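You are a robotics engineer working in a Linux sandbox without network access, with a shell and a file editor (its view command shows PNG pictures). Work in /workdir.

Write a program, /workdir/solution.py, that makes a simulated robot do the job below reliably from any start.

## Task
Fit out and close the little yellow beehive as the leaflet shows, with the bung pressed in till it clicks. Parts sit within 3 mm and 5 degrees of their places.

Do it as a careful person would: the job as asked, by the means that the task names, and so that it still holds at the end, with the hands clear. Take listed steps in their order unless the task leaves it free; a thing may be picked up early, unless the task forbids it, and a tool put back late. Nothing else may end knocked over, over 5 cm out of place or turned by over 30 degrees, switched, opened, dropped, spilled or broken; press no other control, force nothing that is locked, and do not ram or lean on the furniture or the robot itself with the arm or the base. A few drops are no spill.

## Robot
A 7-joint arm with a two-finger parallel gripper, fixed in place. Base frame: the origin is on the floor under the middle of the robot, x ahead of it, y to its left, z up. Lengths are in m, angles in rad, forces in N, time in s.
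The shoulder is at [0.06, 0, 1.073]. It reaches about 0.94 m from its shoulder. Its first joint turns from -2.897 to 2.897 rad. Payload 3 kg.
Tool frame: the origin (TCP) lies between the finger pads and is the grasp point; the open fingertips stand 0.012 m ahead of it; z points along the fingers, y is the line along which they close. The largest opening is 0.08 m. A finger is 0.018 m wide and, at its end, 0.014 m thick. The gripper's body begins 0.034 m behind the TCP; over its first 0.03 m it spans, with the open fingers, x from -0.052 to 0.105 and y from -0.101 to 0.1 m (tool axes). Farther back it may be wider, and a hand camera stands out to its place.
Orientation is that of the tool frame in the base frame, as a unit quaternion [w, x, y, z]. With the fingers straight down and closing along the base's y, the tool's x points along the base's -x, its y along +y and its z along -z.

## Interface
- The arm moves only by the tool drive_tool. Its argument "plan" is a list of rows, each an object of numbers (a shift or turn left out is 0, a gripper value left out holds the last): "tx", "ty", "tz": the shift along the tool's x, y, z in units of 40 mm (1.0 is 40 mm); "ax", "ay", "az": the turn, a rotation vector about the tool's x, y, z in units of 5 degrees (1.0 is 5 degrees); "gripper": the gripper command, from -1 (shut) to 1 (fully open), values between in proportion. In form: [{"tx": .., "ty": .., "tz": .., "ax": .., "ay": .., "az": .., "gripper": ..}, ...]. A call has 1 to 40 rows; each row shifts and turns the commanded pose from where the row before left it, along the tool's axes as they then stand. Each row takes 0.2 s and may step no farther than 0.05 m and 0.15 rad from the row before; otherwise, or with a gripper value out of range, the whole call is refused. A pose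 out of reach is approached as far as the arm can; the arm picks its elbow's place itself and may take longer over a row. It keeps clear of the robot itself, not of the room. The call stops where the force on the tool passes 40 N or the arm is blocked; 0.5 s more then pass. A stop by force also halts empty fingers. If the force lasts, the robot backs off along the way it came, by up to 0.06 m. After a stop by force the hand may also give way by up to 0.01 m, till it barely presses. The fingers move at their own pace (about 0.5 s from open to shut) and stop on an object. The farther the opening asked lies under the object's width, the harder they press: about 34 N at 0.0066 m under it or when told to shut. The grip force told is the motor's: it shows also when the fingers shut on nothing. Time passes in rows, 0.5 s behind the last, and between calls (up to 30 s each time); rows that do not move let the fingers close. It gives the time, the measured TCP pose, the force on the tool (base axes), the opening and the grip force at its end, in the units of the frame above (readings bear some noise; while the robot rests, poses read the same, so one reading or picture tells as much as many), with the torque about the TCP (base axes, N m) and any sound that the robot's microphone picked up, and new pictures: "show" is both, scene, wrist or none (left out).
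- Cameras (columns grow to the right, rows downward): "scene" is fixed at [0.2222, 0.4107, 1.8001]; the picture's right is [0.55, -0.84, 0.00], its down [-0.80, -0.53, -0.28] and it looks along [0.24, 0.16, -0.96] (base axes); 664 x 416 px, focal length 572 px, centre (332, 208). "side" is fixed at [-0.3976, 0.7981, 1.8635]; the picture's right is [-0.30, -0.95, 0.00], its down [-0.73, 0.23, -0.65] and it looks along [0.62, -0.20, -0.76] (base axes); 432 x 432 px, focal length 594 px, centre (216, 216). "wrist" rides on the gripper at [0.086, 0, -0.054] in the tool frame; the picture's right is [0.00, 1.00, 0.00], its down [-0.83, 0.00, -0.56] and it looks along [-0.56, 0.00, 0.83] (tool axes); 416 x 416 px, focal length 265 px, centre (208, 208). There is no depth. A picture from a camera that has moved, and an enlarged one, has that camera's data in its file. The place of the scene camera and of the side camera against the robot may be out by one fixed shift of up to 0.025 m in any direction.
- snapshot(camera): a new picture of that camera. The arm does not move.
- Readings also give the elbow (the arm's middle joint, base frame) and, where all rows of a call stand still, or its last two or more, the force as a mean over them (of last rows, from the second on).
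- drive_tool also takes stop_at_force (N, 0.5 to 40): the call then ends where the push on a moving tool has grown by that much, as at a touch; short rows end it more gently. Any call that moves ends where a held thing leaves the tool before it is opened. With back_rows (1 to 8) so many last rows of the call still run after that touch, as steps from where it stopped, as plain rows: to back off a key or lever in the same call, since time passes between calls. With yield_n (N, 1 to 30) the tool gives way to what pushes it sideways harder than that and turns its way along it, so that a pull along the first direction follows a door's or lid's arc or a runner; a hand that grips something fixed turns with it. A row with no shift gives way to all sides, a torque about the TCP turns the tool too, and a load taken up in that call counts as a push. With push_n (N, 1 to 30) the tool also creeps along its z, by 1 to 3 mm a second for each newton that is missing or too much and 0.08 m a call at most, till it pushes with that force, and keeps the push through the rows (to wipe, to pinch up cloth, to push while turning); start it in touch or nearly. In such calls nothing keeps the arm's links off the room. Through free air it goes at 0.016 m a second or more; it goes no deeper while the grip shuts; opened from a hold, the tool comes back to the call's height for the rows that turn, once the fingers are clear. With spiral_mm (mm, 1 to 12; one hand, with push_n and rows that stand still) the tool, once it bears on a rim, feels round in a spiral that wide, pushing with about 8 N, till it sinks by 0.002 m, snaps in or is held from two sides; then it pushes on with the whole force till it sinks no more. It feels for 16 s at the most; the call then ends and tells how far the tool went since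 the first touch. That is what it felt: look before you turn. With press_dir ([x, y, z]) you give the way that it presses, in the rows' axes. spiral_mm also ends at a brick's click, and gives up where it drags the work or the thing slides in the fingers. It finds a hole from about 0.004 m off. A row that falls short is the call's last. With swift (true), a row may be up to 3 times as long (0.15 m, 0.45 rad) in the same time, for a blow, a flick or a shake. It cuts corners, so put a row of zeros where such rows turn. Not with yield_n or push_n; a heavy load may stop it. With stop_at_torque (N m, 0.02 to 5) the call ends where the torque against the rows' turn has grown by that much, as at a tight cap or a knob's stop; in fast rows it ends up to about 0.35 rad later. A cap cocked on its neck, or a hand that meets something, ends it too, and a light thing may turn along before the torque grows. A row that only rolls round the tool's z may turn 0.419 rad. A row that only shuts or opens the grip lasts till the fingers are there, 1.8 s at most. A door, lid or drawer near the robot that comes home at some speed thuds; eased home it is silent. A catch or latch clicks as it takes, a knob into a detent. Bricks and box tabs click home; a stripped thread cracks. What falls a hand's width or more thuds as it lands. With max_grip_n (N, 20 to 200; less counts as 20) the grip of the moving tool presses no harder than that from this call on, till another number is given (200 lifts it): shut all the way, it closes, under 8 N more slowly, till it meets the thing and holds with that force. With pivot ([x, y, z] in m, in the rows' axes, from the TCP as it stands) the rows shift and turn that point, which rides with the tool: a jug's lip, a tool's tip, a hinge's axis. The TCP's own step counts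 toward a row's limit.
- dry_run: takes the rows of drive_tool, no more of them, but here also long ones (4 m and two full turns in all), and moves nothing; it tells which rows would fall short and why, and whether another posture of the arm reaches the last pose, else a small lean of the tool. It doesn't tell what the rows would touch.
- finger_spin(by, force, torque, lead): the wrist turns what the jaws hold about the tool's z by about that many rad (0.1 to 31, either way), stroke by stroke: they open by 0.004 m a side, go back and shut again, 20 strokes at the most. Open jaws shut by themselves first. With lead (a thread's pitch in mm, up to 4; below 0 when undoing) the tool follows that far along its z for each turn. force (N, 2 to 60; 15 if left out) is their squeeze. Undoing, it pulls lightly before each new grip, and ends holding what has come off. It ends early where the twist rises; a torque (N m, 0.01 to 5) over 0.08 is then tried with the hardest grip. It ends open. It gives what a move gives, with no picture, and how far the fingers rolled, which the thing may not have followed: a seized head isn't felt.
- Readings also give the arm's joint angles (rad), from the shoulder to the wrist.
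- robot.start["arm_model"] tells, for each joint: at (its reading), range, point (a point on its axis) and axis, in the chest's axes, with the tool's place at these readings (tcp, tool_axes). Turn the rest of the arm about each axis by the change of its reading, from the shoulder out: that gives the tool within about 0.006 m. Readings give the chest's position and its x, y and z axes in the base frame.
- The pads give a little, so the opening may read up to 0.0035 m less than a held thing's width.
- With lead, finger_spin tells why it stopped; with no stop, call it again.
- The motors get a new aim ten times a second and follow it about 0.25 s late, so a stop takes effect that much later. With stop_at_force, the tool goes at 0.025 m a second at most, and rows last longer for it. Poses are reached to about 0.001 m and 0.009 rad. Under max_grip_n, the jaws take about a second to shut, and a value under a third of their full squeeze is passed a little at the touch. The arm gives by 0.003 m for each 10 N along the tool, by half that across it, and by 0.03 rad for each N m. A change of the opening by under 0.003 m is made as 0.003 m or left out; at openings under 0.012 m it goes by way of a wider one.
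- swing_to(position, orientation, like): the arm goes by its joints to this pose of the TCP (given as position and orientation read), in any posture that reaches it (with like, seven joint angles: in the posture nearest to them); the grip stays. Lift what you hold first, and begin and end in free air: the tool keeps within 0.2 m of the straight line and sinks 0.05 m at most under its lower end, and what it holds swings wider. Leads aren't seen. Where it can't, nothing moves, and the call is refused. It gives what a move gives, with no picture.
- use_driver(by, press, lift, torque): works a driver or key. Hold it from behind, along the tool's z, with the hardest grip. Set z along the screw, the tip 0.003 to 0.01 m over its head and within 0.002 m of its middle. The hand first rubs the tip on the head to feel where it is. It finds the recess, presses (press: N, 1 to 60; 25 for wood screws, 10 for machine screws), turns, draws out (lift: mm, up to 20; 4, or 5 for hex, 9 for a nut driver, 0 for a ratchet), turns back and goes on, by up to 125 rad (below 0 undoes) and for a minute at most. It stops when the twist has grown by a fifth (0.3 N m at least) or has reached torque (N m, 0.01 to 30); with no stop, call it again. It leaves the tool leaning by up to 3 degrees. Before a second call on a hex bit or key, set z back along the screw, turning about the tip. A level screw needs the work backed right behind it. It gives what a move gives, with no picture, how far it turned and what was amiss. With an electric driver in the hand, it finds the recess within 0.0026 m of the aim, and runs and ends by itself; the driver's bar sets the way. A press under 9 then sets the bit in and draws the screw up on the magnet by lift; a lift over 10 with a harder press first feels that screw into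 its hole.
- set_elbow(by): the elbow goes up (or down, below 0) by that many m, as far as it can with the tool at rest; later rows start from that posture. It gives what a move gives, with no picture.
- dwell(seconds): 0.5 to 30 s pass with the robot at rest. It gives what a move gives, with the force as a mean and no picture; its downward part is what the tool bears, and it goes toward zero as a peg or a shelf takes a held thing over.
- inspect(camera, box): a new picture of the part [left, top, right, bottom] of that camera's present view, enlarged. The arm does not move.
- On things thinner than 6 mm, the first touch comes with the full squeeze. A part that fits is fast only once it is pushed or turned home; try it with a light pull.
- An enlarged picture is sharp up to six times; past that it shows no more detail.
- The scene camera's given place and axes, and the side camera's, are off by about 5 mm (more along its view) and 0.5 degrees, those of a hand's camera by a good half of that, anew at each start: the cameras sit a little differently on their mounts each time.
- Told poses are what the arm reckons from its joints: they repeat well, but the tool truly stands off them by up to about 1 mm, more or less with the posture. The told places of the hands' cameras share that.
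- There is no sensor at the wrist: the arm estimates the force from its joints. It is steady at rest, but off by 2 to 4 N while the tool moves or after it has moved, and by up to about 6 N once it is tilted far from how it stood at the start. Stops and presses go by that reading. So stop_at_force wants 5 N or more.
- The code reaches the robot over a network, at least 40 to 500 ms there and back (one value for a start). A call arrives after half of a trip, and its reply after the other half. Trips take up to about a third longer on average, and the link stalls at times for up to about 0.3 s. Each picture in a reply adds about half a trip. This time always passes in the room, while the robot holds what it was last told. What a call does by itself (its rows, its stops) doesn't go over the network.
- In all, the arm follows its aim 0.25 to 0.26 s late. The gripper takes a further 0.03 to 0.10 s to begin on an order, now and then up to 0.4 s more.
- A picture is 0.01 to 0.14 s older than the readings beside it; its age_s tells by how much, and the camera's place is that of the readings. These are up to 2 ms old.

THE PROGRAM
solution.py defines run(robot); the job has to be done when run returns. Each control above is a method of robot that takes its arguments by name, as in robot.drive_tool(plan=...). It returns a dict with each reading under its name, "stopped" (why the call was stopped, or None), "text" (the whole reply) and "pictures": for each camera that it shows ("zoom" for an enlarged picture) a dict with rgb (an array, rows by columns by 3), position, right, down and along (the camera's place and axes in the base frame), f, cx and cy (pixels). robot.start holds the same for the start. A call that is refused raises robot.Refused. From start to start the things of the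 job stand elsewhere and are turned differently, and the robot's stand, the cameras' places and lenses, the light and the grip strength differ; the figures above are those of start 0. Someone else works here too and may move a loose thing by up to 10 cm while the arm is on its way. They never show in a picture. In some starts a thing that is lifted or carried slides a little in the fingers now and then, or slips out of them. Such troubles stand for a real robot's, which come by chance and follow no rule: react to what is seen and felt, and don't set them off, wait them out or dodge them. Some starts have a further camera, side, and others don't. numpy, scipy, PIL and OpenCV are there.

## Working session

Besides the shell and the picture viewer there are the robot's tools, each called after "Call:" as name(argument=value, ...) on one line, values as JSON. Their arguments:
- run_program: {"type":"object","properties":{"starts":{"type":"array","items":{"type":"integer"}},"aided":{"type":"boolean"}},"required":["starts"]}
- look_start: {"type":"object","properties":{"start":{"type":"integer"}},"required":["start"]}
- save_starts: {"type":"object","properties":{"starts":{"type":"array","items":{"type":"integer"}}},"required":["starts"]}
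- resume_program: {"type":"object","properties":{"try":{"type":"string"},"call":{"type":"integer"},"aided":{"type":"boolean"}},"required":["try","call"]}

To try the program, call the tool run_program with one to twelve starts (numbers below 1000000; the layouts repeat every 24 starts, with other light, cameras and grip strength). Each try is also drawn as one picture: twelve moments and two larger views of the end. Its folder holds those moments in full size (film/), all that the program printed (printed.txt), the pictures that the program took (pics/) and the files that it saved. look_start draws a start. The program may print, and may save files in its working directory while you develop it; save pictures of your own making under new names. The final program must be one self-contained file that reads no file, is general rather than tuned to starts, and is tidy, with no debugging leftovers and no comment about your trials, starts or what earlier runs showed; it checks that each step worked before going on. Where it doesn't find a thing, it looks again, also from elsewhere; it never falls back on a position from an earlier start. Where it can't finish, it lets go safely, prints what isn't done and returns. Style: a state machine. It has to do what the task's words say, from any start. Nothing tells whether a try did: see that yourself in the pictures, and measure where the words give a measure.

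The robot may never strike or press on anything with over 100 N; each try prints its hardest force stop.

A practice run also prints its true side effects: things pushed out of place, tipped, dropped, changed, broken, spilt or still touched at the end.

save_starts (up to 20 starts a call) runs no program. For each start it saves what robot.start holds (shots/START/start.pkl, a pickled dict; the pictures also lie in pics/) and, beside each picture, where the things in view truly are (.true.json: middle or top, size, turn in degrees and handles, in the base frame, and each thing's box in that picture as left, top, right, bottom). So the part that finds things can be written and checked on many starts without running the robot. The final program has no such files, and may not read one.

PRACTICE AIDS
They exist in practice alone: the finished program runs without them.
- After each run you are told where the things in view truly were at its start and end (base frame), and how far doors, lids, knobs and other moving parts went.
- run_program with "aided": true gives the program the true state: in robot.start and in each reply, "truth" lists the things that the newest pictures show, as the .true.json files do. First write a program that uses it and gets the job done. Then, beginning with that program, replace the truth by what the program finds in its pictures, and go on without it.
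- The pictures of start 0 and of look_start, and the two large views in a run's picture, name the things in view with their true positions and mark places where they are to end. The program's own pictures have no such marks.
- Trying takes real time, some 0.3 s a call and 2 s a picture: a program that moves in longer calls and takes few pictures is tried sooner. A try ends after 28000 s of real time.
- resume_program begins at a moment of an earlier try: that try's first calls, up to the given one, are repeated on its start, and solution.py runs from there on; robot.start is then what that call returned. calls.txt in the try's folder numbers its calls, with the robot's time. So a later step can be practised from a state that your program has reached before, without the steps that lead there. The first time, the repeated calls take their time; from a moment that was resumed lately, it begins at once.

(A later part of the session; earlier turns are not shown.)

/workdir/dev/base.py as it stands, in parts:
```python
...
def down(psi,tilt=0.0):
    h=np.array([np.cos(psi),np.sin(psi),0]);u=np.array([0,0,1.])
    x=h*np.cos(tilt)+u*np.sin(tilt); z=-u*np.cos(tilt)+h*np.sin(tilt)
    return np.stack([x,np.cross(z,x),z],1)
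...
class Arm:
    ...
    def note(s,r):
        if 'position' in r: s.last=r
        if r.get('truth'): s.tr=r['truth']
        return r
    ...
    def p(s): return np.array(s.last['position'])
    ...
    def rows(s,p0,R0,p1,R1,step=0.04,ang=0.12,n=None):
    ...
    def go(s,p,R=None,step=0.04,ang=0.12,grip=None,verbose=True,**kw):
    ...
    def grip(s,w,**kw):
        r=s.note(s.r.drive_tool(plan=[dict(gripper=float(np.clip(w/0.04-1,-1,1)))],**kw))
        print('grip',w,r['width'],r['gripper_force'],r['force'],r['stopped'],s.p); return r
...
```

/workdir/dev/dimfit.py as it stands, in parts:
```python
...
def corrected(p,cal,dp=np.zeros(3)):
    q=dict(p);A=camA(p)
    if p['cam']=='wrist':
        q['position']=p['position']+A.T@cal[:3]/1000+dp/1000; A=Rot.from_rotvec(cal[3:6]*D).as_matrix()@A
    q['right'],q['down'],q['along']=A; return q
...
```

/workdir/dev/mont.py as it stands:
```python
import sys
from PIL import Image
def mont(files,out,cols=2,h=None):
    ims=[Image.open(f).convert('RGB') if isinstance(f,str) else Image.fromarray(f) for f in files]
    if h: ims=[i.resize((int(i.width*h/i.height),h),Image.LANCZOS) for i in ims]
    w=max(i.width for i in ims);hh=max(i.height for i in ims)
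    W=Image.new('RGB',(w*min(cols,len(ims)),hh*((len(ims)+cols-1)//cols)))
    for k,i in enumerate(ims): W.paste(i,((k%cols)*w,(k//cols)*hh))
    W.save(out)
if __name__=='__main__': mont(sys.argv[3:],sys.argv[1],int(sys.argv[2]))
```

```bash
mkdir -p /workdir/src; cd /workdir/src; cat > 10_geometry.py <<'EOF'
import itertools

import cv2
import numpy as np
from scipy import fft, ndimage
from scipy.spatial.transform import Rotation

MM = 1e-3
DEG = np.pi / 180


# ----------------------------------------------------------------------------
# Poses (4 x 4 matrices) and boxes ([low corner, high corner])
# ----------------------------------------------------------------------------

def pose(rotation=None, position=(0, 0, 0)):
    T = np.eye(4)
    if rotation is not None:
        T[:3, :3] = rotation
    T[:3, 3] = position
    return T


def shift(x=0.0, y=0.0, z=0.0):
    return pose(None, (x, y, z))


def turn(x=0.0, y=0.0, z=0.0):
    return pose(Rotation.from_rotvec([x, y, z]).as_matrix())


def upright(position, yaw):
    return shift(*position) @ turn(z=yaw)


def inverse(T):
    return pose(T[:3, :3].T, -T[:3, :3].T @ T[:3, 3])


def apply(T, points):
    return np.asarray(points) @ T[:3, :3].T + T[:3, 3]


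def yaw_of(T):
    return np.arctan2(T[1, 0], T[0, 0])


def lean_of(T):
    return np.arccos(np.clip(T[2, 2], -1, 1))


def rotvec(R):
    return Rotation.from_matrix(R).as_rotvec()


def wrap(angle, period=2 * np.pi):
    return (angle + period / 2) % period - period / 2


def nudged(T, axes, change):
    """T after a shift and a turn (six numbers) along and about the frame `axes`."""
    return axes @ shift(*change[:3]) @ turn(*change[3:]) @ inverse(axes) @ T


def offset(T, reference):
    """Shift and turn (six numbers) of T in the frame `reference`."""
    relative = inverse(reference) @ T
    return np.r_[relative[:3, 3], rotvec(relative[:3, :3])]


def between(A, B, share):
    """The pose that share of the way from A to B."""
    rotation = turn(*share * rotvec(A[:3, :3].T @ B[:3, :3]))[:3, :3]
    return pose(A[:3, :3] @ rotation, A[:3, 3] + share * (B[:3, 3] - A[:3, 3]))


def boxes_mm(*spans):
    """Boxes from rows of (x0, x1, y0, y1, z0, z1) in mm."""
    spans = np.sort(np.array(spans, float).reshape(-1, 3, 2), axis=2)
    return spans.transpose(0, 2, 1) * MM


def hidden(points, eye, boxes):
    """Which points have one of the boxes between them and the eye."""
    ray = eye - points
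    ray = np.where(np.abs(ray) < 1e-9, 1e-9, ray)[:, None]
    low = (boxes[None, :, 0] + 2e-5 - points[:, None]) / ray
    high = (boxes[None, :, 1] - 2e-5 - points[:, None]) / ray
    enter, leave = np.minimum(low, high).max(2), np.maximum(low, high).min(2)
    return ((enter < leave) & (leave > 0) & (enter < 1)).any(1)


def gap(pose_a, boxes_a, pose_b, boxes_b):
    """Least distance between two sets of boxes by separating axes (below 0: they overlap)."""
    A, B = pose_a[:3, :3].T, pose_b[:3, :3].T
    axes = np.vstack([A, B, np.cross(A[:, None], B[None]).reshape(9, 3)])
    length = np.linalg.norm(axes, axis=1)
    axes = axes[length > 1e-3] / length[length > 1e-3, None]
    middle_a = apply(pose_a, boxes_a.mean(1)) @ axes.T
    middle_b = apply(pose_b, boxes_b.mean(1)) @ axes.T
    half_a = (boxes_a[:, 1] - boxes_a[:, 0]) / 2 @ np.abs(A @ axes.T)
    half_b = (boxes_b[:, 1] - boxes_b[:, 0]) / 2 @ np.abs(B @ axes.T)
    apart = np.abs(middle_a[:, None] - middle_b[None]) - half_a[:, None] - half_b[None]
    return apart.max(2).min()


def distance(points, T, boxes):
    """Distance of each point from a set of boxes."""
    local = apply(inverse(T), points)[:, None]
    outside = np.maximum(np.maximum(boxes[None, :, 0] - local, local - boxes[None, :, 1]), 0)
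    return np.linalg.norm(outside, axis=2).min(1)


EOF
cat > 20_shapes.py <<'EOF'
# ----------------------------------------------------------------------------
# The kit. Each shape has its origin under its middle, z up; measures are in mm.
# ----------------------------------------------------------------------------

class Shape:
    """A body made of boxes, with points along its edges and the coloured faces it is found by.

    rings: round edges as (radius, height). faces: level faces as (colour, height, outline),
    the outline being a radius or a list of (x0, x1, y0, y1). hull: its boxes for collisions.
    """

    def __init__(self, spans, faces=(), rings=(), hull=None, step=3.0, straight_edges=True):
        self.boxes = boxes_mm(*spans)
        self.hull = self.boxes if hull is None else boxes_mm(*hull)
        self.faces = faces
        self.low, self.high = self.hull[:, 0].min(0), self.hull[:, 1].max(0)
        self.middle = (self.low + self.high) / 2
        self.radius = np.linalg.norm(self.high - self.low) / 2
        edges = list(self._box_edges(step * MM)) if straight_edges else []
        for radius, height in rings:
            angle = np.arange(0, 2 * np.pi, step / 2 / radius)
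            c, s, zero = np.cos(angle), np.sin(angle), np.zeros_like(angle)
            edges.append((np.c_[radius * c, radius * s, zero + height] * MM, np.c_[-s, c, zero],
                          np.full(len(angle), height == max(h for _, h in rings))))
        self.points, self.tangents, self.on_top = (np.concatenate(part) for part in zip(*edges))

    def _box_edges(self, step):
        """Points, directions and a 'bounds a top face' mark for the outer edges of the boxes."""
        unit = np.eye(3)
        for box, along, i, j in itertools.product(self.boxes, range(3), (0, 1), (0, 1)):
            u, v = (along + 1) % 3, (along + 2) % 3
            count = max(1, int((box[1, along] - box[0, along]) / step))
            share = np.outer((np.arange(count) + 0.5) / count, unit[along]) + i * unit[u] + j * unit[v]
            points = box[0] + share * (box[1] - box[0])
            filled = 0
            for du, dv in itertools.product((-5e-5, 5e-5), repeat=2):
                probe = (points + du * unit[u] + dv * unit[v])[:, None]
                filled += ((probe > self.boxes[:, 0]) & (probe < self.boxes[:, 1])).all(2).any(1)
            keep = filled == 1
            yield points[keep], np.tile(unit[along], (keep.sum(), 1)), share[keep, 2] == 1


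NOTCH_X = (22, -12, -46, -80)       # frame notches along the hive
SLOT_X = 46                         # excluder slot
CRADLE = (-30, -73)                 # the entrance block's place on the landing board
RACK_X = (-70.5, -23.5, 23.5, 70.5)  # frame notches along the frame holder


def notched_walls(half_length, floor, notches, half_width):
    """The two long walls of the hive or the frame holder, with notches for the frames' lugs."""
    cuts = sorted(x + side * half_width for x in notches for side in (-1, 1))
    ends = [-half_length] + cuts + [half_length]
    spans = []
    for s in (-1, 1):
        spans.append((-half_length, half_length, s * 55.7, s * 60, floor, 100))
        for k, (a, b) in enumerate(zip(ends, ends[1:])):
            spans.append((a, b, s * 48, s * 55.7, floor, 91 if k % 2 else 100))
    return spans


def hive_shape():
    walls = notched_walls(109, 10, NOTCH_X, 8.65)
    spans = [span for span in walls if not (span[0] > 0 and span[1] == 109)]
    x = CRADLE[0]
    for s in (-1, 1):
        spans += [(NOTCH_X[0] + 8.65, SLOT_X - 3, s * 48, s * 55.7, 10, 100),
                  (SLOT_X - 3, SLOT_X + 3, s * 52, s * 55.7, 10, 100),
                  (SLOT_X + 3, 109, s * 48, s * 55.7, 10, 100),
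                  (s * 97, s * 109, -48, 48, 10, 100),
                  (x + s * 26, x + s * 32.7, -89.7, -60, 10, 15.7)]
    spans += [(-109, 109, -60, 60, 0, 10), (x - 45, x + 45, -96, -60, 0, 10),
              (x - 26, x + 26, -89.7, -86, 10, 12.6)]
    rim = [(-109, 109, 48, 60), (-109, 109, -60, -48), (-109, -97, -60, 60), (97, 109, -60, 60)]
    return Shape(spans, [("yellow", 100, rim)],
                 hull=[(-109, 109, -60, 60, 0, 100), (x - 45, x + 45, -96, -60, 0, 16)])


HIVE = hive_shape()
RACK = Shape(notched_walls(90, 8, RACK_X, 8.65) + [(-90, 90, -60, 60, 0, 8)],
             [("pale", 100, [(-90, 90, 48, 60), (-90, 90, -60, -48)])],
             hull=[(-90, 90, -60, 60, 0, 100)])
STAND = Shape([(-24, 24, -60, 60, 0, 22)], [("pale", 22, [(-24, 24, -60, 60)])])
EXCLUDER = Shape([(-2, 2, -51, 51, 0, 88)], [("white", 88, [(-2, 2, -51, 51)])], step=2.0)
FEEDER = Shape([(-20.5, 20.5, -45, 45, 0, 3), (-20.5, -18.2, -45, 45, 3, 68), (18.2, 20.5, -45, 45, 3, 68),
                (-18.2, 18.2, -45, -42.7, 3, 68), (-18.2, 18.2, 42.7, 45, 3, 68), (-17.7, 17.7, -6, 6, 3, 88)],
               [("blue", 55, [(-21, 21, -45, 45)])], hull=[(-21, 21, -45.5, 45.5, 0, 68), (-18, 18, -6, 6, 68, 88)])
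FRAME = Shape([(-8, 8, -55, 55, 76, 84), (-4, 4, -44, 44, 0, 76)], [("pale", 84, [(-8, 8, -55, 55)])], step=2.0)
BLOCK = Shape([(-25, -7, -12, 12, 0, 22), (7, 25, -12, 12, 0, 22), (-7, 7, -12, 12, 8, 22)],
              [("red", 18, [(-25, 25, -12, 12)])], hull=[(-25, 25, -12, 12, 0, 22)], step=1.5)
BOARD = Shape([(-109, 109, -60, 60, 0, 6), (-56, -42, -56, 56, 6, 20), (42, 56, -56, 56, 6, 20)],
              [("pale", 6, [(-109, 109, -60, 60)])], rings=[(13.4, 6.05)])
BUNG = Shape([(-17, 17, -7, 7, 6, 17.4), (-7, 7, -17, 17, 6, 17.4), (-13, 13, -13, 13, 6, 17.4)],
             [("tan", 17, 18.5)], rings=[(18.4, 17.5), (18.5, 6)], hull=[(-19, 19, -19, 19, 0, 17.5)],
             straight_edges=False)
ROOF = Shape([(-120.5, 120.5, -71.5, 71.5, 0, 35), (-49.7, 49.7, -9.8, 9.8, 35, 56)],
             [("white", 35, [(-120.5, 120.5, -71.5, 71.5)])])


EOF
cat > 30_vision.py <<'EOF'
# ----------------------------------------------------------------------------
# Seeing: colour finds a thing roughly, its edges give the exact pose
# ----------------------------------------------------------------------------

# Colours against the table's, as log(green / red), log(blue / red), log(brightness): middle and spread.
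COLOURS = {
    "table": ((0.00, 0.00, -0.10), (0.04, 0.10, 0.22)),
    "shade": ((0.00, -0.05, -0.70), (0.08, 0.20, 0.35)),
    "tan": ((0.06, -0.05, 0.26), (0.04, 0.09, 0.20)),
    "pale": ((0.14, 0.14, 0.55), (0.05, 0.11, 0.30)),
    "yellow": ((0.08, -0.42, 0.43), (0.06, 0.16, 0.25)),
    "ochre": ((0.00, -0.90, -0.30), (0.10, 0.35, 0.35)),
    "white": ((0.26, 0.55, 0.70), (0.08, 0.16, 0.40)),
    "blue": ((0.60, 1.25, -0.20), (0.20, 0.35, 0.70)),
    "red": ((-0.60, -0.40, -0.20), (0.20, 0.30, 0.60)),
}
ON_TABLE = np.array([5 * MM, 5 * MM, 0.3 * MM, 0.1 * DEG, 0.1 * DEG, 5 * DEG])


def sample(image, pixels):
    pixels = (pixels - 0.5).astype(np.float32)
    return cv2.remap(image, pixels[..., 0], pixels[..., 1], cv2.INTER_LINEAR, borderMode=cv2.BORDER_REPLICATE)


class View:
    """One picture with its camera. `cover` lists (pose, boxes) of what is known to block the view."""

    def __init__(self, picture, mount=np.eye(4), cover=()):
        axes = np.array([picture["right"], picture["down"], picture["along"]], float).T
        self.told = pose(Rotation.from_matrix(axes).as_matrix(), picture["position"])
        self.camera = self.told @ mount
        self.f = picture["f"]
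        self.centre = np.array([picture["cx"], picture["cy"]])
        self.image = cv2.GaussianBlur(np.asarray(picture["rgb"], np.float32), (0, 0), 0.8)
        self.size = np.array(self.image.shape[1::-1])
        self.cover = list(cover)
        gx, gy = (cv2.Sobel(self.image, cv2.CV_32F, *order) / 8 for order in ((1, 0), (0, 1)))
        xx, yy, xy = (gx * gx).sum(2), (gy * gy).sum(2), (gx * gy).sum(2)
        slope = np.sqrt(xx + yy)
        self.grain = 1.0 + 1.5 * np.percentile(slope, 40)
        crest = slope > 0.75 * cv2.dilate(slope, np.ones((3, 3)))
        strength = crest * slope ** 2 / (slope ** 2 + (2 * self.grain) ** 2)
        self.edges = np.dstack([xx - yy, 2 * xy]) * (strength / (slope ** 2 + 1e-6))[..., None]
        self._colours = None

    @property
    def eye(self):
        return self.camera[:3, 3]

    def project(self, points):
        local = apply(inverse(self.camera), points)
        return self.centre + self.f * local[..., :2] / np.maximum(local[..., 2:], 1e-3)

    def shows(self, points, others=()):
        """Which points lie in the picture with nothing known before them."""
        pixels = self.project(points)
        seen = ((pixels > 4) & (pixels < self.size - 4)).all(1)
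        for T, boxes in [*self.cover, *others]:
            if seen.any():
                back = inverse(T)
                seen[seen] = ~hidden(apply(back, points[seen]), apply(back, self.eye), boxes)
        return seen

    def colours(self):
        """For each colour, how surely each pixel has it. The commonest tone is taken for the table's."""
        if self._colours is None:
            log = np.log(self.image + 6)
            tone = np.dstack([log[..., 1] - log[..., 0], log[..., 2] - log[..., 0], log.mean(2)])
            brown = (tone[..., 0] < -0.05) & (tone[..., 1] < -0.15) & (tone[..., 1] > 4 * tone[..., 0])
            flat = tone[brown] if brown.sum() > 500 else tone.reshape(-1, 3)
            reference = np.percentile(flat, 35, axis=0)
            for _ in range(4):
                near = np.abs(flat[:, 0] - reference[0]) < 0.05
                reference = np.median(flat[near] if near.any() else flat, axis=0)
            tone -= reference
            fits = np.array([-0.5 * (((tone - middle) / spread) ** 2).sum(2) for middle, spread in COLOURS.values()])
            fits = np.exp(fits - fits.max(0))
            self._colours = dict(zip(COLOURS, (fits / fits.sum(0)).astype(np.float32)))
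        return self._colours


class Outline:
    """The edges of a shape at a pose as one view should show them."""

    def __init__(self, shape, T, view, others=()):
        points = apply(T, shape.points)
        pixels = view.project(points)
        along = (view.project(points + MM * shape.tangents @ T[:3, :3].T) - pixels) / MM
        scale = view.f / np.linalg.norm(points - view.eye, axis=1)
        length = np.linalg.norm(along, axis=1)
        keep = view.shows(points, [(T, shape.boxes), *others]) & (length > 0.3 * scale)
        self.view, self.local, self.on_top = view, shape.points[keep], shape.on_top[keep]
        self.points, self.pixels, self.scale = points[keep], pixels[keep], scale[keep]
        self.tangents = along[keep] / length[keep, None]
        self.normals = self.tangents[:, ::-1] * [-1, 1]
        self.share_seen = keep[shape.on_top].mean()

    def measure(self, reach):
        """How far (pixels) the picture's edge lies from each point, within `reach` (m), and its weight."""
        width = np.clip(reach * self.scale, 2.0, 30.0)[:, None]
        steps = np.arange(-np.ceil(width.max()) - 1.5, np.ceil(width.max()) + 1.6, 0.5)
        line = self.pixels[:, None] + steps[None, :, None] * self.normals[:, None]
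        profile = sum(sample(self.view.image, line + k * self.tangents[:, None]) for k in (-2, 0, 2)) / 3
        slope = np.linalg.norm(profile[:, 4:] - profile[:, :-4], axis=2) / 2
        before, here, after, steps = slope[:, :-2], slope[:, 1:-1], slope[:, 2:], steps[3:-3]
        peaks = (here > before) & (here >= after) & (np.abs(steps) <= width) & (here > self.view.grain)
        merit = peaks * np.sqrt(here) * np.exp(-(steps / width) ** 2)
        best = np.arange(len(merit)), merit.argmax(1)
        curve = np.minimum(before[best] - 2 * here[best] + after[best], -1e-6)
        miss = steps[best[1]] + np.clip(0.25 * (before[best] - after[best]) / curve, -0.25, 0.25)
        return miss, peaks[best] * np.minimum(here[best] / (4 * self.view.grain), 1)

    def equations(self, reach, *frames):
        """Weighted linear equations for small motions of the points in each of the frames."""
        miss, weight = self.measure(reach)
        doubt = np.maximum(0.25 * reach * self.scale, 0.5)
        weight = np.sqrt(weight / (1 + (miss / doubt) ** 2) ** 2) / doubt * 0.25
        local = apply(inverse(self.view.camera), self.points)
        inward = -(self.normals * local[:, :2]).sum(1) / local[:, 2]
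        pull = np.c_[self.normals, inward] * (self.view.f / local[:, 2:]) @ self.view.camera[:3, :3].T
        blocks = []
        for axes in frames:
            force = pull @ axes[:3, :3]
            blocks.append(np.c_[force, np.cross(apply(inverse(axes), self.points), force)] * weight[:, None])
        return blocks, miss * weight

    def support(self):
        """The share of the top edges that the picture shows where they should be."""
        if self.on_top.sum() < 12:
            return 0.0
        miss, weight = self.measure(0.6 * MM)
        close = np.abs(miss) < np.maximum(0.5 * MM * self.scale, 0.9)
        return float((close * np.minimum(2 * weight, 1))[self.on_top].mean())


def middle_axes(shape, T):
    return T @ shift(*shape.middle)


def fit(shape, T, views, spread, reach=2 * MM, axes=None, others=()):
    """Pull the shape's edges onto the pictures'; `spread` says how freely it moves in `axes`."""
    axes = middle_axes(shape, T) if axes is None else axes
    start, change = T, np.zeros(6)
    for width in np.maximum(reach * np.array([1, 1, 0.7, 0.5, 0.35, 0.25, 0.25]), 0.5 * MM):
        normal, pull = np.diag(1 / spread ** 2), -change / spread ** 2
        for view in views:
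            outline = Outline(shape, T, view, others)
            if len(outline.points):
                (rows,), miss = outline.equations(width, axes)
                normal, pull = normal + rows.T @ rows, pull + rows.T @ miss
        change = change + np.linalg.solve(normal, pull)
        T = nudged(start, axes, change)
    return T


def support(shape, T, views, others=()):
    """How well the views bear the pose out (0 to 1), each by how much of the shape it shows."""
    outlines = [Outline(shape, T, view, others) for view in views]
    seen = np.array([outline.share_seen for outline in outlines])
    return float(seen @ [outline.support() for outline in outlines] / max(seen.sum(), 0.15))


def scan(shape, T, view, spans, axes=None, others=(), keep=3):
    """The best few poses on a grid round T; `spans` gives (half range, step) for each of six motions, or None."""
    axes = middle_axes(shape, T) if axes is None else axes
    outline = Outline(shape, T, view, others)
    if len(outline.points) < 12:
        return []
    pick = np.unique(np.linspace(0, len(outline.points) - 1, 160).astype(int))
    ranges = [np.arange(-round(s[0] / s[1]), round(s[0] / s[1]) + 1) * s[1] if s else np.zeros(1) for s in spans]
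    coarse = max(s[1] for s in spans[:3] if s) * np.median(outline.scale)
    edges = cv2.GaussianBlur(view.edges, (0, 0), max(0.45 * coarse, 0.7))
    shifts = np.array(list(itertools.product(*ranges[:3])))
    turns = np.array(list(itertools.product(*ranges[3:])))
    to_axes, scores = inverse(axes), []
    ends = apply(to_axes, outline.points[pick]), apply(to_axes @ T, outline.local[pick] + MM * _tangents_at(shape, outline.local[pick]))
    for angles in turns:
        points, ahead = (apply(axes @ turn(*angles), end) for end in ends)
        along = view.project(ahead) - view.project(points)
        double = 2 * np.arctan2(along[:, 1], along[:, 0])
        pixels = view.project(points[None] + (shifts @ axes[:3, :3].T)[:, None])
        found = sample(edges, pixels) * ((pixels > 0) & (pixels < view.size)).all(2, keepdims=True)
        agree = -(found[..., 0] * np.cos(double) + found[..., 1] * np.sin(double))
        scores.append(np.maximum(agree, 0) @ np.where(outline.on_top[pick], 1.0, 0.5))
    scores = np.array(scores).reshape([len(r) for r in ranges[3:] + ranges[:3]])
    peaks = np.argwhere(scores == ndimage.maximum_filter(scores, 3, mode="nearest"))
    peaks = peaks[np.argsort(-scores[tuple(peaks.T)])[:keep]]
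    return [nudged(T, axes, np.array([r[i] for r, i in zip(ranges, np.roll(peak, 3))])) for peak in peaks]


def _tangents_at(shape, local):
    return shape.tangents[[np.argmin(np.abs(shape.points - p).sum(1)) for p in local]]


def track(shape, T, views, spans, spread=ON_TABLE, axes=None, others=()):
    """The best pose near T, and its support."""
    view = max(views, key=lambda v: Outline(shape, T, v, others).share_seen * np.sqrt(v.f))
    reach = max(s[1] for s in spans[:3] if s)
    poses = [fit(shape, guess, views, spread, reach, axes, others) for guess in scan(shape, T, view, spans, axes, others)]
    return max(((P, support(shape, P, views, others)) for P in poses), key=lambda r: r[1], default=(T, 0.0))


def level_spans(shape, reach, angle, step=2 * MM):
    """Search spans for a thing that stands on something level."""
    lever = np.linalg.norm((shape.high - shape.low)[:2]) / 2
    return [(reach, step), (reach, step), None, None, None, (angle, 1.3 * step / lever) if angle else None]


def face_pattern(outline, yaw, cell, half):
    """Weights that add up a face's colour and take away that of a band round it."""
    grid = np.arange(-half, half + 1) * cell / MM
    x = grid[:, None] * np.cos(yaw) + grid[None] * np.sin(yaw)
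    y = grid[None] * np.cos(yaw) - grid[:, None] * np.sin(yaw)
    if np.isscalar(outline):
        depth = np.hypot(x, y) - outline
    else:
        depth = np.min([np.max([x0 - x, x - x1, y0 - y, y - y1], axis=0) for x0, x1, y0, y1 in outline], axis=0)
    inside = np.clip(0.5 - depth * MM / cell, 0, 1)
    band = (depth > 3) & (depth < 11)
    return (inside / inside.sum() - band / band.sum()).astype(np.float32)


def spot(shape, view, floor, middle, radius, others=(), keep=4):
    """Likely upright poses of the shape on the level `floor`, within `radius` of `middle`, by colour."""
    cell = (3 if shape.radius > 0.08 else 2) * MM
    half = int(np.ceil(shape.radius / cell)) + 6
    count = fft.next_fast_len(2 * (int(radius / cell) + half))
    line = (np.arange(count) - count // 2) * cell
    x, y = np.meshgrid(middle[0] + line, middle[1] + line, indexing="ij")
    maps = []
    for colour, height, _ in shape.faces:
        points = np.dstack([x, y, np.full_like(x, floor + height * MM)])
        coarse = points[::3, ::3]
        seen = view.shows(coarse.reshape(-1, 3), others).reshape(coarse.shape[:2])
        seen = seen.repeat(3, 0).repeat(3, 1)[:count, :count]
        maps.append(fft.rfft2(sample(view.colours()[colour], view.project(points)) * seen))
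    yaws = [0.0] if np.isscalar(shape.faces[0][2]) else np.arange(0, np.pi, min(10 * DEG, 7 * MM / shape.radius))
    best, best_yaw = np.full(x.shape, -np.inf), np.zeros(x.shape)
    for yaw in yaws:
        spectrum = sum(colour * fft.rfft2(face_pattern(face[2], yaw, cell, half), x.shape).conj()
                       for colour, face in zip(maps, shape.faces))
        score = np.roll(fft.irfft2(spectrum, x.shape), (half, half), (0, 1)) / len(maps)
        best_yaw[score > best] = yaw
        best = np.maximum(best, score)
    best[np.hypot(x - middle[0], y - middle[1]) > radius] = 0
    peaks = np.argwhere((best == ndimage.maximum_filter(best, 9)) & (best > 0.12))
    peaks = peaks[np.argsort(-best[tuple(peaks.T)])[:keep]]
    return [(upright((x[i, j], y[i, j], floor), best_yaw[i, j]), float(best[i, j])) for i, j in peaks]


EOF
cd ../dev; cat > load.py <<'EOF'
import glob,sys
_src=''.join(open(f).read() for f in sorted(glob.glob('/workdir/src/*.py')))
open('/tmp/sol_mod.py','w').write(_src)
sys.path.insert(0,'/tmp')
from sol_mod import *
from mont import mont
import pickle,json,time
np.set_printoptions(precision=4,suppress=True,linewidth=200)
def draw(view,items,k=1):
    im=np.clip(view.image,0,255).astype(np.uint8).copy()
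    if k!=1: im=cv2.resize(im,None,fx=k,fy=k,interpolation=cv2.INTER_CUBIC)
    for it in items:
        o=Outline(it[0],it[1],view,it[2] if len(it)>2 else ())
        if not len(o.points): continue
        m,w=o.measure(0.6*MM)
        for u,mm,ww,sc in zip(o.pixels,m,w,o.scale):
            ok=ww>0.1 and abs(mm)<max(.5*MM*sc,.9)
            im[int(u[1]*k),int(u[0]*k)]=(0,255,0) if ok else (255,0,255)
    return im
EOF
cat > /tmp/v.py <<'EOF'
import sys;sys.path.insert(0,'/workdir/dev')
from load import *
S=sorted(int(d.split('/')[-1]) for d in glob.glob('/workdir/shots/*'))
for s in S:
    d=pickle.load(open(f'/workdir/shots/{s}/start.pkl','rb'));v=View(d['pictures']['scene']);t=time.process_time()
    c=spot(HIVE,v,0.74,(0.06,0),0.95,keep=3)
    out=[]
    for T,sc in c[:2]:
        r=[track(HIVE,T@turn(z=a),[v],level_spans(HIVE,12*MM,6*DEG),np.array([.005,.005,.02,.01,.01,.1])) for a in (0,np.pi)]
        k=int(r[1][1]>r[0][1]);P=r[k][0]
        out.append(f'{sc:.2f} {P[:3,3]} {yaw_of(P)/DEG:.1f} sup {r[k][1]:.2f}/{r[1-k][1]:.2f}')
    print(s,s%24,' | '.join(out),f'{time.process_time()-t:.1f}s')
EOF
python3 /tmp/v.py
```

```text
0 0 0.68 [0.4537 0.5745 0.7523] -45.1 sup 0.95/0.70 | 0.28 [0.4595 0.5074 0.7359] -135.1 sup 0.28/0.26 1.3s
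1 1 0.28 [0.4955 0.427  0.7462] 135.6 sup 0.88/0.79 | 0.19 [0.494  0.4952 0.742 ] 45.8 sup 0.29/0.29 1.3s
2 2 0.20 [0.4913 0.5653 0.7456] -45.2 sup 0.89/0.75 0.9s
3 3 0.49 [0.3855 0.5134 0.7543] -44.8 sup 0.88/0.69 | 0.28 [0.3975 0.5015 0.755 ] -44.8 sup 0.57/0.53 1.2s
4 4  0.6s
5 5 0.51 [0.7426 0.0827 0.7426] -89.8 sup 0.90/0.73 | 0.31 [0.7422 0.0716 0.7442] 90.3 sup 0.65/0.58 1.2s
6 6 0.70 [0.3445 0.579  0.7445] -45.0 sup 0.88/0.78 | 0.27 [0.346  0.6487 0.7393] 45.2 sup 0.30/0.28 1.3s
7 7 0.22 [0.495  0.4185 0.7387] -45.1 sup 0.92/0.77 | 0.13 [0.4959 0.3456 0.7413] 47.3 sup 0.32/0.28 1.3s
8 8 0.71 [0.4916 0.5477 0.7575] -44.9 sup 0.95/0.75 | 0.38 [0.5185 0.5231 0.7509] 134.8 sup 0.53/0.49 1.3s
9 9 0.60 [0.5455 0.3607 0.7425] -44.8 sup 0.93/0.75 | 0.32 [0.5555 0.3525 0.7402] 135.0 sup 0.68/0.61 1.3s
10 10 0.55 [0.5014 0.4341 0.7504] 134.6 sup 0.93/0.74 | 0.26 [0.4276 0.4347 0.7397] -135.2 sup 0.28/0.28 1.3s
11 11 0.72 [0.496  0.5593 0.7458] -44.9 sup 0.92/0.73 | 0.27 [0.5688 0.5596 0.7377] -134.9 sup 0.31/0.30 1.3s
24 0 0.67 [0.4575 0.5902 0.7483] -44.8 sup 0.91/0.74 | 0.37 [0.4688 0.5823 0.7441] 135.1 sup 0.61/0.54 1.3s
25 1 0.33 [0.512  0.4139 0.7438] 135.1 sup 0.91/0.71 | 0.21 [0.5095 0.4825 0.7367] 44.9 sup 0.32/0.31 1.3s
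26 2 0.62 [0.5072 0.5726 0.762 ] -45.1 sup 0.91/0.76 | 0.33 [0.5355 0.5527 0.7388] -45.0 sup 0.43/0.40 1.2s
27 3 0.68 [0.3763 0.5118 0.7488] -44.7 sup 0.90/0.77 | 0.37 [0.4005 0.488  0.7486] -44.6 sup 0.53/0.53 1.3s
28 4 0.55 [0.4411 0.5041 0.7506] 134.5 sup 0.92/0.74 | 0.37 [0.4269 0.5135 0.743 ] -45.5 sup 0.59/0.54 1.2s
29 5 0.67 [0.7436 0.1033 0.7479] -89.8 sup 0.90/0.76 | 0.34 [0.7444 0.0828 0.7461] 90.2 sup 0.51/0.48 1.3s
30 6 0.47 [0.3439 0.5657 0.7536] -45.1 sup 0.59/0.57 | 0.30 [0.3726 0.5421 0.745 ] 134.8 sup 0.47/0.40 1.3s
31 7 0.70 [0.4925 0.4254 0.7473] -45.1 sup 0.92/0.70 | 0.27 [0.4817 0.5062 0.7401] -134.9 sup 0.38/0.32 1.3s
32 8 0.55 [0.4827 0.5709 0.7552] -45.0 sup 0.92/0.72 | 0.30 [0.4964 0.5645 0.7463] 134.6 sup 0.61/0.59 1.4s
33 9 0.67 [0.5557 0.3676 0.7536] -44.7 sup 0.90/0.75 | 0.38 [0.5723 0.353  0.7503] 135.2 sup 0.55/0.49 1.4s
34 10 0.78 [0.4967 0.4344 0.7483] 134.6 sup 0.92/0.70 | 0.30 [0.427  0.4356 0.7438] -135.0 sup 0.33/0.31 1.4s
35 11 0.73 [0.4911 0.5724 0.748 ] -45.3 sup 0.93/0.74 | 0.40 [0.5149 0.5488 0.7472] -45.2 sup 0.53/0.47 1.4s
48 0 0.70 [0.4601 0.5921 0.7534] -44.3 sup 0.96/0.72 | 0.37 [0.4687 0.5837 0.753 ] 135.8 sup 0.60/0.59 1.3s
49 1 0.57 [0.4996 0.4258 0.7539] 134.9 sup 0.93/0.73 | 0.33 [0.4749 0.451  0.7546] 134.9 sup 0.53/0.52 1.3s
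50 2 0.71 [0.4979 0.5624 0.7473] -45.3 sup 0.87/0.77 | 0.38 [0.5191 0.5417 0.7457] 134.6 sup 0.52/0.52 1.3s
51 3 0.17 [0.3943 0.5313 0.7428] -45.0 sup 0.88/0.69 | 0.13 [0.4703 0.6074 0.7438] -44.8 sup 0.40/0.36 1.3s
52 4 0.72 [0.4362 0.4984 0.7482] 134.9 sup 0.86/0.76 | 0.42 [0.4219 0.513  0.7476] -45.2 sup 0.52/0.51 1.4s
53 5 0.71 [0.7418 0.0888 0.7461] -89.7 sup 0.87/0.68 | 0.40 [0.7418 0.0769 0.7469] 90.3 sup 0.62/0.55 1.3s
54 6 0.24 [0.3578 0.5626 0.742 ] -44.8 sup 0.90/0.69 | 0.12 [0.4277 0.5622 0.7371] -134.7 sup 0.34/0.33 1.3s
55 7 0.49 [0.4914 0.4358 0.7494] -44.8 sup 0.90/0.76 | 0.20 [0.4949 0.3706 0.7378] -134.7 sup 0.31/0.30 1.3s
```

```bash
cd /workdir/dev; cat > /tmp/v.py <<'EOF'
import sys;sys.path.insert(0,'/workdir/dev')
from load import *
PAL=dict(table=(110,70,50),shade=(30,20,20),tan=(255,128,0),pale=(200,255,200),yellow=(255,255,0),ochre=(120,120,0),white=(255,255,255),blue=(0,0,255),red=(255,0,0))
def cmap(v): return np.clip(sum(c[...,None]*PAL[k] for k,c in v.colours().items()),0,255).astype(np.uint8)
ims=[]
for s in (4,2,7,51,54,0):
    d=pickle.load(open(f'/workdir/shots/{s}/start.pkl','rb'));v=View(d['pictures']['scene'])
    ims+=[d['pictures']['scene']['rgb'],cmap(v)]
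    H={4:(0.441,0.504,135),2:(0.4913,0.5653,-45),7:(0.495,0.4185,-45),51:(0.3943,0.5313,-45),54:(0.3578,0.5626,-45),0:(0.4537,0.5745,-45)}[s]
    T,_=track(HIVE,upright((H[0],H[1],.745),H[2]*DEG),[v],level_spans(HIVE,30*MM,2*DEG,3*MM),np.array([.005,.005,.02,.01,.01,.1]))
    for P in ([.103,0,.1],[0,-.15,0]):
        c=sample(v.image,v.project(apply(T,[P]))[None])[0,0];l=np.log(c+6);print(s,c.round(),np.round([l[1]-l[0],l[2]-l[0],l.mean()],2),end='   ')
    print()
mont(ims,'/tmp/a.png',4,h=250)
EOF
python3 /tmp/v.py
```

```text
4 [254. 245. 145.] [-0.04 -0.55  5.37]   4 [186. 150. 119.] [-0.2  -0.42  5.05]   
2 [250. 227. 122.] [-0.09 -0.69  5.28]   2 [169. 135.  98.] [-0.22 -0.52  4.92]   
7 [253. 217. 112.] [-0.15 -0.79  5.24]   7 [176. 134. 101.] [-0.27 -0.53  4.94]   
51 [252. 234. 130.] [-0.07 -0.64  5.32]   51 [183. 144. 106.] [-0.23 -0.52  4.99]   
54 [253. 242. 134.] [-0.05 -0.62  5.34]   54 [175. 139. 102.] [-0.22 -0.52  4.95]   
0 [231. 192.  91.] [-0.18 -0.89  5.11]   0 [158. 121.  94.] [-0.26 -0.49  4.85]   
```

View /tmp/a.png

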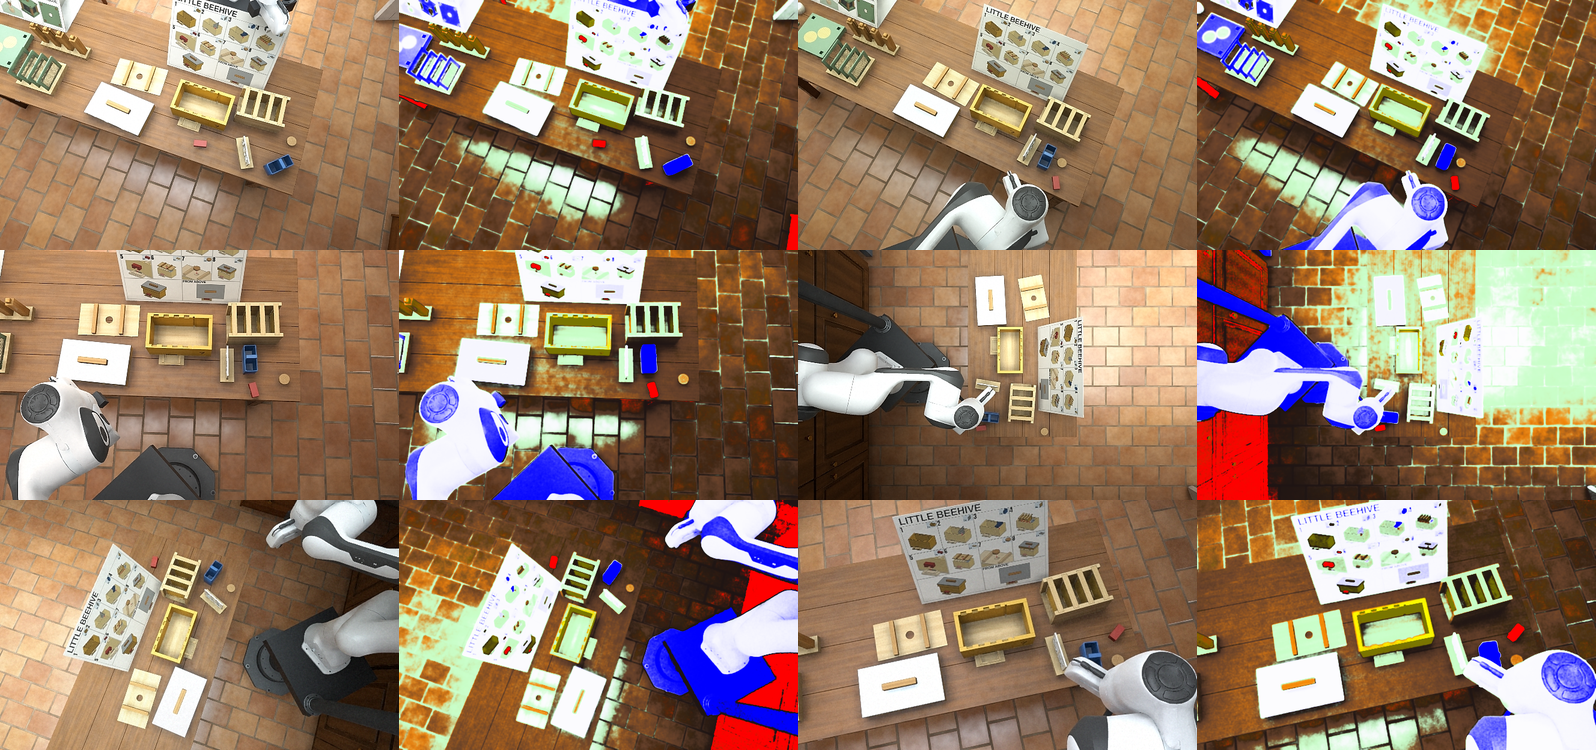

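```bash
cd /workdir/src; python3 - <<'EOF'
s=open('30_vision.py').read()
a=s.index('# Colours against');b=s.index('ON_TABLE =')
s=s[:a]+'''# For each colour, the mix of red, green and blue in which it stands out from the table.
COLOURS = {"yellow": (0, 1, -1), "pale": (0, 0.6, 0), "tan": (0, 1, 0), "white": (0, 0, 0.5),
           "blue": (-1, 0, 1), "red": (1, -1.4, 0)}
'''+s[b:]
s=s.replace("        self._colours = None\n","")
a=s.index('\n    def colours(self)');b=s.index('\n\nclass Outline')
s=s[:a]+s[b:]
a=s.index('def face_pattern')
s=s[:a]+'''def face_masks(outline, yaw, cell, half):
    """Weights for the means over a face and over a band round it."""
    grid = np.arange(-half, half + 1) * cell / MM
    x = grid[:, None] * np.cos(yaw) + grid[None] * np.sin(yaw)
    y = grid[None] * np.cos(yaw) - grid[:, None] * np.sin(yaw)
    if np.isscalar(outline):
        depth = np.hypot(x, y) - outline
    else:
        depth = np.min([np.max([x0 - x, x - x1, y0 - y, y - y1], axis=0) for x0, x1, y0, y1 in outline], axis=0)
    inside = np.clip(0.5 - depth * MM / cell, 0, 1)
    band = (depth > 2) & (depth < 11)
    return np.float32(inside / inside.sum()), np.float32(band / band.sum())


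def spot(shape, view, floor, middle, radius, others=(), keep=4):
    """Likely upright poses of the shape on the level `floor` within `radius` of `middle`, with scores."""
    colour, height, outline = shape.face
    cell = (3.5 if shape.radius > 0.08 else 2.5) * MM
    half = int(np.ceil((shape.radius + 12 * MM) / cell))
    count = fft.next_fast_len(2 * (int(radius / cell) + half), real=True)
    line = (np.arange(count) - count // 2) * cell
    x, y = np.meshgrid(middle[0] + line, middle[1] + line, indexing="ij")
    points = np.dstack([x, y, np.full_like(x, floor + height * MM)])
    coarse = points[1::3, 1::3]
    seen = view.shows(coarse.reshape(-1, 3), others).reshape(coarse.shape[:2])
    seen = cv2.resize(np.float32(seen), (count, count), interpolation=cv2.INTER_NEAREST) > 0
    if not seen.any():
        return []
    tone = sample(view.image @ np.float32(COLOURS[colour]), view.project(points))
    tone = (tone - np.median(tone[seen])) * seen
    plain, squared = fft.rfft2(tone), fft.rfft2(tone ** 2)
    yaws = [0.0] if np.isscalar(outline) else np.arange(0, np.pi, min(10 * DEG, 8 * MM / shape.radius))
    best, best_yaw = np.full(x.shape, -np.inf), np.zeros(x.shape)
    for yaw in yaws:
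        inside, band = (fft.rfft2(mask, x.shape).conj() for mask in face_masks(outline, yaw, cell, half))
        a, b, power = (fft.irfft2(s, x.shape) for s in (plain * inside, plain * band, squared * (inside + band) / 2))
        score = (a - b) / 2 / np.sqrt(np.maximum(power - (a + b) ** 2 / 4, 0) + 8 ** 2)
        best_yaw[score > best] = yaw
        best = np.maximum(best, score)
    best, best_yaw = (np.roll(image, (half, half), (0, 1)) for image in (best, best_yaw))
    best[np.hypot(x - middle[0], y - middle[1]) > radius] = 0
    peaks = np.argwhere((best == ndimage.maximum_filter(best, 11)) & (best > 0.25))
    peaks = peaks[np.argsort(-best[tuple(peaks.T)])[:keep]]
    return [(upright((x[i, j], y[i, j], floor), best_yaw[i, j]), float(best[i, j])) for i, j in peaks]


'''
s=s.replace("self.view, self.local, self.on_top = view, shape.points[keep], shape.on_top[keep]","self.view, self.on_top, self.directions = view, shape.on_top[keep], directions[keep]")
s=s.replace("        along = (view.project(points + MM * shape.tangents @ T[:3, :3].T) - pixels) / MM","        directions = shape.tangents @ T[:3, :3].T\n        along = (view.project(points + MM * directions) - pixels) / MM")
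s=s.replace("""    to_axes, scores = inverse(axes), []
    ends = apply(to_axes, outline.points[pick]), apply(to_axes @ T, outline.local[pick] + MM * _tangents_at(shape, outline.local[pick]))
""","""    ends = [apply(inverse(axes), outline.points[pick] + k * outline.directions[pick]) for k in (0, MM)]
    scores = []
""")
a=s.index('def _tangents_at');b=s.index('def track')
s=s[:a]+s[b:]
open('30_vision.py','w').write(s)
import re
s=open('20_shapes.py').read()
s=re.sub(r'\[\(("\w+", \d+, (?:rim|[\d.]+|\[.*?\]))\)\]',r'(\1)',s)
s=s.replace("faces=()","face=None").replace("self.faces = faces","self.face = face").replace("the coloured faces it is found by","the coloured face it is found by").replace("faces: level faces as (colour","face: a level face as (colour")
open('20_shapes.py','w').write(s)
EOF
grep -n '"pale"\|"tan"\|"yellow"' 20_shapes.py; cd ../dev; cat > /tmp/v.py <<'EOF'
import sys;sys.path.insert(0,'/workdir/dev')
from load import *
S=sorted(int(d.split('/')[-1]) for d in glob.glob('/workdir/shots/*'))
for s in S:
    d=pickle.load(open(f'/workdir/shots/{s}/start.pkl','rb'));v=View(d['pictures']['scene']);t=time.process_time()
    c=spot(HIVE,v,0.74,(0.06,0),0.95,keep=3)
    out=[]
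    for T,sc in c[:2]:
        r=[track(HIVE,T@turn(z=a),[v],level_spans(HIVE,12*MM,6*DEG),np.array([.005,.005,.02,.01,.01,.1])) for a in (0,np.pi)]
        k=int(r[1][1]>r[0][1]);P=r[k][0]
        out.append(f'{sc:.2f} {yaw_of(P)/DEG:.1f} sup {r[k][1]:.2f}/{r[1-k][1]:.2f}')
    print(s,s%24,' | '.join(out),f'{time.process_time()-t:.1f}s',end='\n' if S.index(s)%2 else '     ')
EOF
python3 /tmp/v.py
```

```text
74:    return Shape(spans, ("yellow", 100, rim),
80:             ("pale", 100, [(-90, 90, 48, 60), (-90, 90, -60, -48)]),
82:STAND = Shape([(-24, 24, -60, 60, 0, 22)], ("pale", 22, [(-24, 24, -60, 60)]))
87:FRAME = Shape([(-8, 8, -55, 55, 76, 84), (-4, 4, -44, 44, 0, 76)], ("pale", 84, [(-8, 8, -55, 55)]), step=2.0)
91:              ("pale", 6, [(-109, 109, -60, 60)]), rings=[(13.4, 6.05)])
93:             ("tan", 17, 18.5), rings=[(18.4, 17.5), (18.5, 6)], hull=[(-19, 19, -19, 19, 0, 17.5)],
0 0 0.80 -45.1 sup 0.95/0.70 | 0.39 -45.0 sup 0.55/0.52 1.3s     1 1 0.71 135.6 sup 0.88/0.79 | 0.36 -43.2 sup 0.49/0.38 1.2s
2 2 0.76 -45.2 sup 0.89/0.75 | 0.43 133.1 sup 0.49/0.42 1.3s     3 3 0.84 -44.8 sup 0.88/0.69 | 0.39 131.2 sup 0.49/0.46 1.2s
4 4 0.60 135.1 sup 0.86/0.74 | 0.29 -42.0 sup 0.51/0.40 1.2s     5 5 0.74 -89.8 sup 0.90/0.73 | 0.34 -89.8 sup 0.54/0.49 1.3s
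6 6 0.73 -45.0 sup 0.88/0.78 | 0.40 -45.1 sup 0.49/0.48 1.3s     7 7 0.78 -45.1 sup 0.92/0.77 | 0.42 136.9 sup 0.51/0.41 1.3s
8 8 0.78 -44.9 sup 0.95/0.73 | 0.39 135.1 sup 0.57/0.54 1.5s     9 9 0.75 -44.8 sup 0.93/0.75 | 0.34 135.1 sup 0.58/0.53 1.4s
10 10 0.75 134.6 sup 0.93/0.74 | 0.41 134.7 sup 0.51/0.48 1.3s     11 11 0.78 -44.9 sup 0.92/0.73 | 0.32 45.3 sup 0.32/0.28 1.4s
24 0 0.78 -44.8 sup 0.90/0.74 | 0.37 139.8 sup 0.51/0.38 1.3s     25 1 0.74 135.1 sup 0.91/0.71 | 0.34 -43.9 sup 0.55/0.44 1.3s
26 2 0.74 -45.1 sup 0.91/0.76 | 0.39 -45.3 sup 0.50/0.43 1.2s     27 3 0.76 -44.7 sup 0.91/0.77 | 0.37 135.3 sup 0.54/0.52 1.2s
28 4 0.73 134.5 sup 0.92/0.74 | 0.34 -42.6 sup 0.51/0.40 1.2s     29 5 0.72 -89.8 sup 0.90/0.76 | 0.43 89.5 sup 0.45/0.37 1.2s
30 6 0.39 -45.1 sup 0.59/0.58 | 0.37 134.7 sup 0.43/0.38 1.2s     31 7 0.82 -45.1 sup 0.92/0.69 | 0.46 137.1 sup 0.47/0.43 1.3s
32 8 0.73 -44.9 sup 0.91/0.72 | 0.34 135.0 sup 0.54/0.51 1.3s     33 9 0.69 -44.7 sup 0.90/0.75 | 0.34 135.2 sup 0.51/0.50 1.3s
34 10 0.79 134.6 sup 0.92/0.70 | 0.48 134.6 sup 0.52/0.45 1.3s     35 11 0.75 -45.2 sup 0.93/0.74 | 0.38 -45.2 sup 0.53/0.48 1.2s
48 0 0.75 -44.3 sup 0.96/0.72 | 0.35 -134.3 sup 0.30/0.29 1.2s     49 1 0.75 134.9 sup 0.93/0.77 | 0.39 -45.1 sup 0.54/0.51 1.3s
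50 2 0.76 -45.3 sup 0.87/0.77 | 0.38 132.7 sup 0.49/0.41 1.3s     51 3 0.82 -45.1 sup 0.88/0.69 | 0.40 130.9 sup 0.55/0.52 1.3s
52 4 0.76 134.8 sup 0.86/0.76 | 0.40 -45.2 sup 0.52/0.51 1.3s     53 5 0.83 -89.7 sup 0.87/0.68 | 0.47 -89.7 sup 0.55/0.51 1.2s
54 6 0.78 -44.8 sup 0.89/0.69 | 0.43 -44.8 sup 0.54/0.47 1.2s     55 7 0.73 -44.8 sup 0.89/0.76 | 0.45 137.3 sup 0.54/0.48 1.3s
```

```bash
cd /workdir/dev; cat > e4.py <<'EOF'
def run(robot):
    a=Arm(robot)
    R=down(405*D,10*D);p=np.array([0.30,0.45,0.90])
    a.go([0.35,0.40,1.0],down(290*D),verbose=False);a.go(p,R)
    print(a.last['elbow']); r=a.note(robot.set_elbow(by=0.3)); print(r['text'][:520].replace('\n',' | '))
    def st(tag,cmdp):
        print(tag,np.round(R.T@(a.p-cmdp)*1000,1),np.round(Rot.from_matrix(R.T@a.R).as_rotvec()/D,2),a.last['force'],a.last['stopped'] and 'STOP')
    cmd=p.copy()
    for i in range(8):
        a.note(robot.drive_tool(plan=[dict(ty=0.2/40)]));cmd=cmd+R[:,1]*0.0002;st('y+.2',cmd)
    for i in range(6):
        a.note(robot.drive_tool(plan=[dict(ty=-0.2/40)]));cmd=cmd-R[:,1]*0.0002;st('y-.2',cmd)
    def mv(d,n=1,**kw):
        nonlocal cmd
        t=R.T@np.array(d)/0.04/n
        r=a.note(robot.drive_tool(plan=[dict(tx=float(t[0]),ty=float(t[1]),tz=float(t[2]))]*n,**kw));cmd=cmd+d;return r
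    for i in range(6): mv([0,0,-0.003]);st('dn3',cmd)
    for i in range(3): mv([0,0,-0.02],stop_at_force=8);st('dn20',cmd)
    for i in range(3): a.note(robot.drive_tool(plan=[{}]*5));st('rest',cmd)
    for i in range(3): mv([0,0,0.02]);st('up20',cmd)
    for i in range(3): mv([0,0,-0.02],n=10);st('dn20slow',cmd)
    a.grip(0)
    # touch the table
    a.go([0.33,0.45,0.78],R)
    cmd=a.p
    r=mv([0,0,-0.04],stop_at_force=6);print(r['stopped'],a.p,r['force']);cmd=a.p
    for i in range(2): a.note(robot.drive_tool(plan=[{}]*2));st('rest',cmd)
    mv([0,0,0.01]);st('up10',cmd)
    r=mv([0,0,-0.02],n=10,stop_at_force=6);print(r['stopped'],a.p,r['force']);cmd=a.p
    mv([0,0,0.01]);st('up10',cmd)
    r=mv([0,0,-0.02],n=40,stop_at_force=6);print(r['stopped'],a.p,r['force']);cmd=a.p
    mv([0,0,-0.003]);st('press3',cmd)
    mv([0,0,-0.003]);st('press3',cmd)
    mv([0,0,0.02]);st('up20',cmd)
EOF
cat base.py e4.py > ../solution.py
```

```text
(no output)
```

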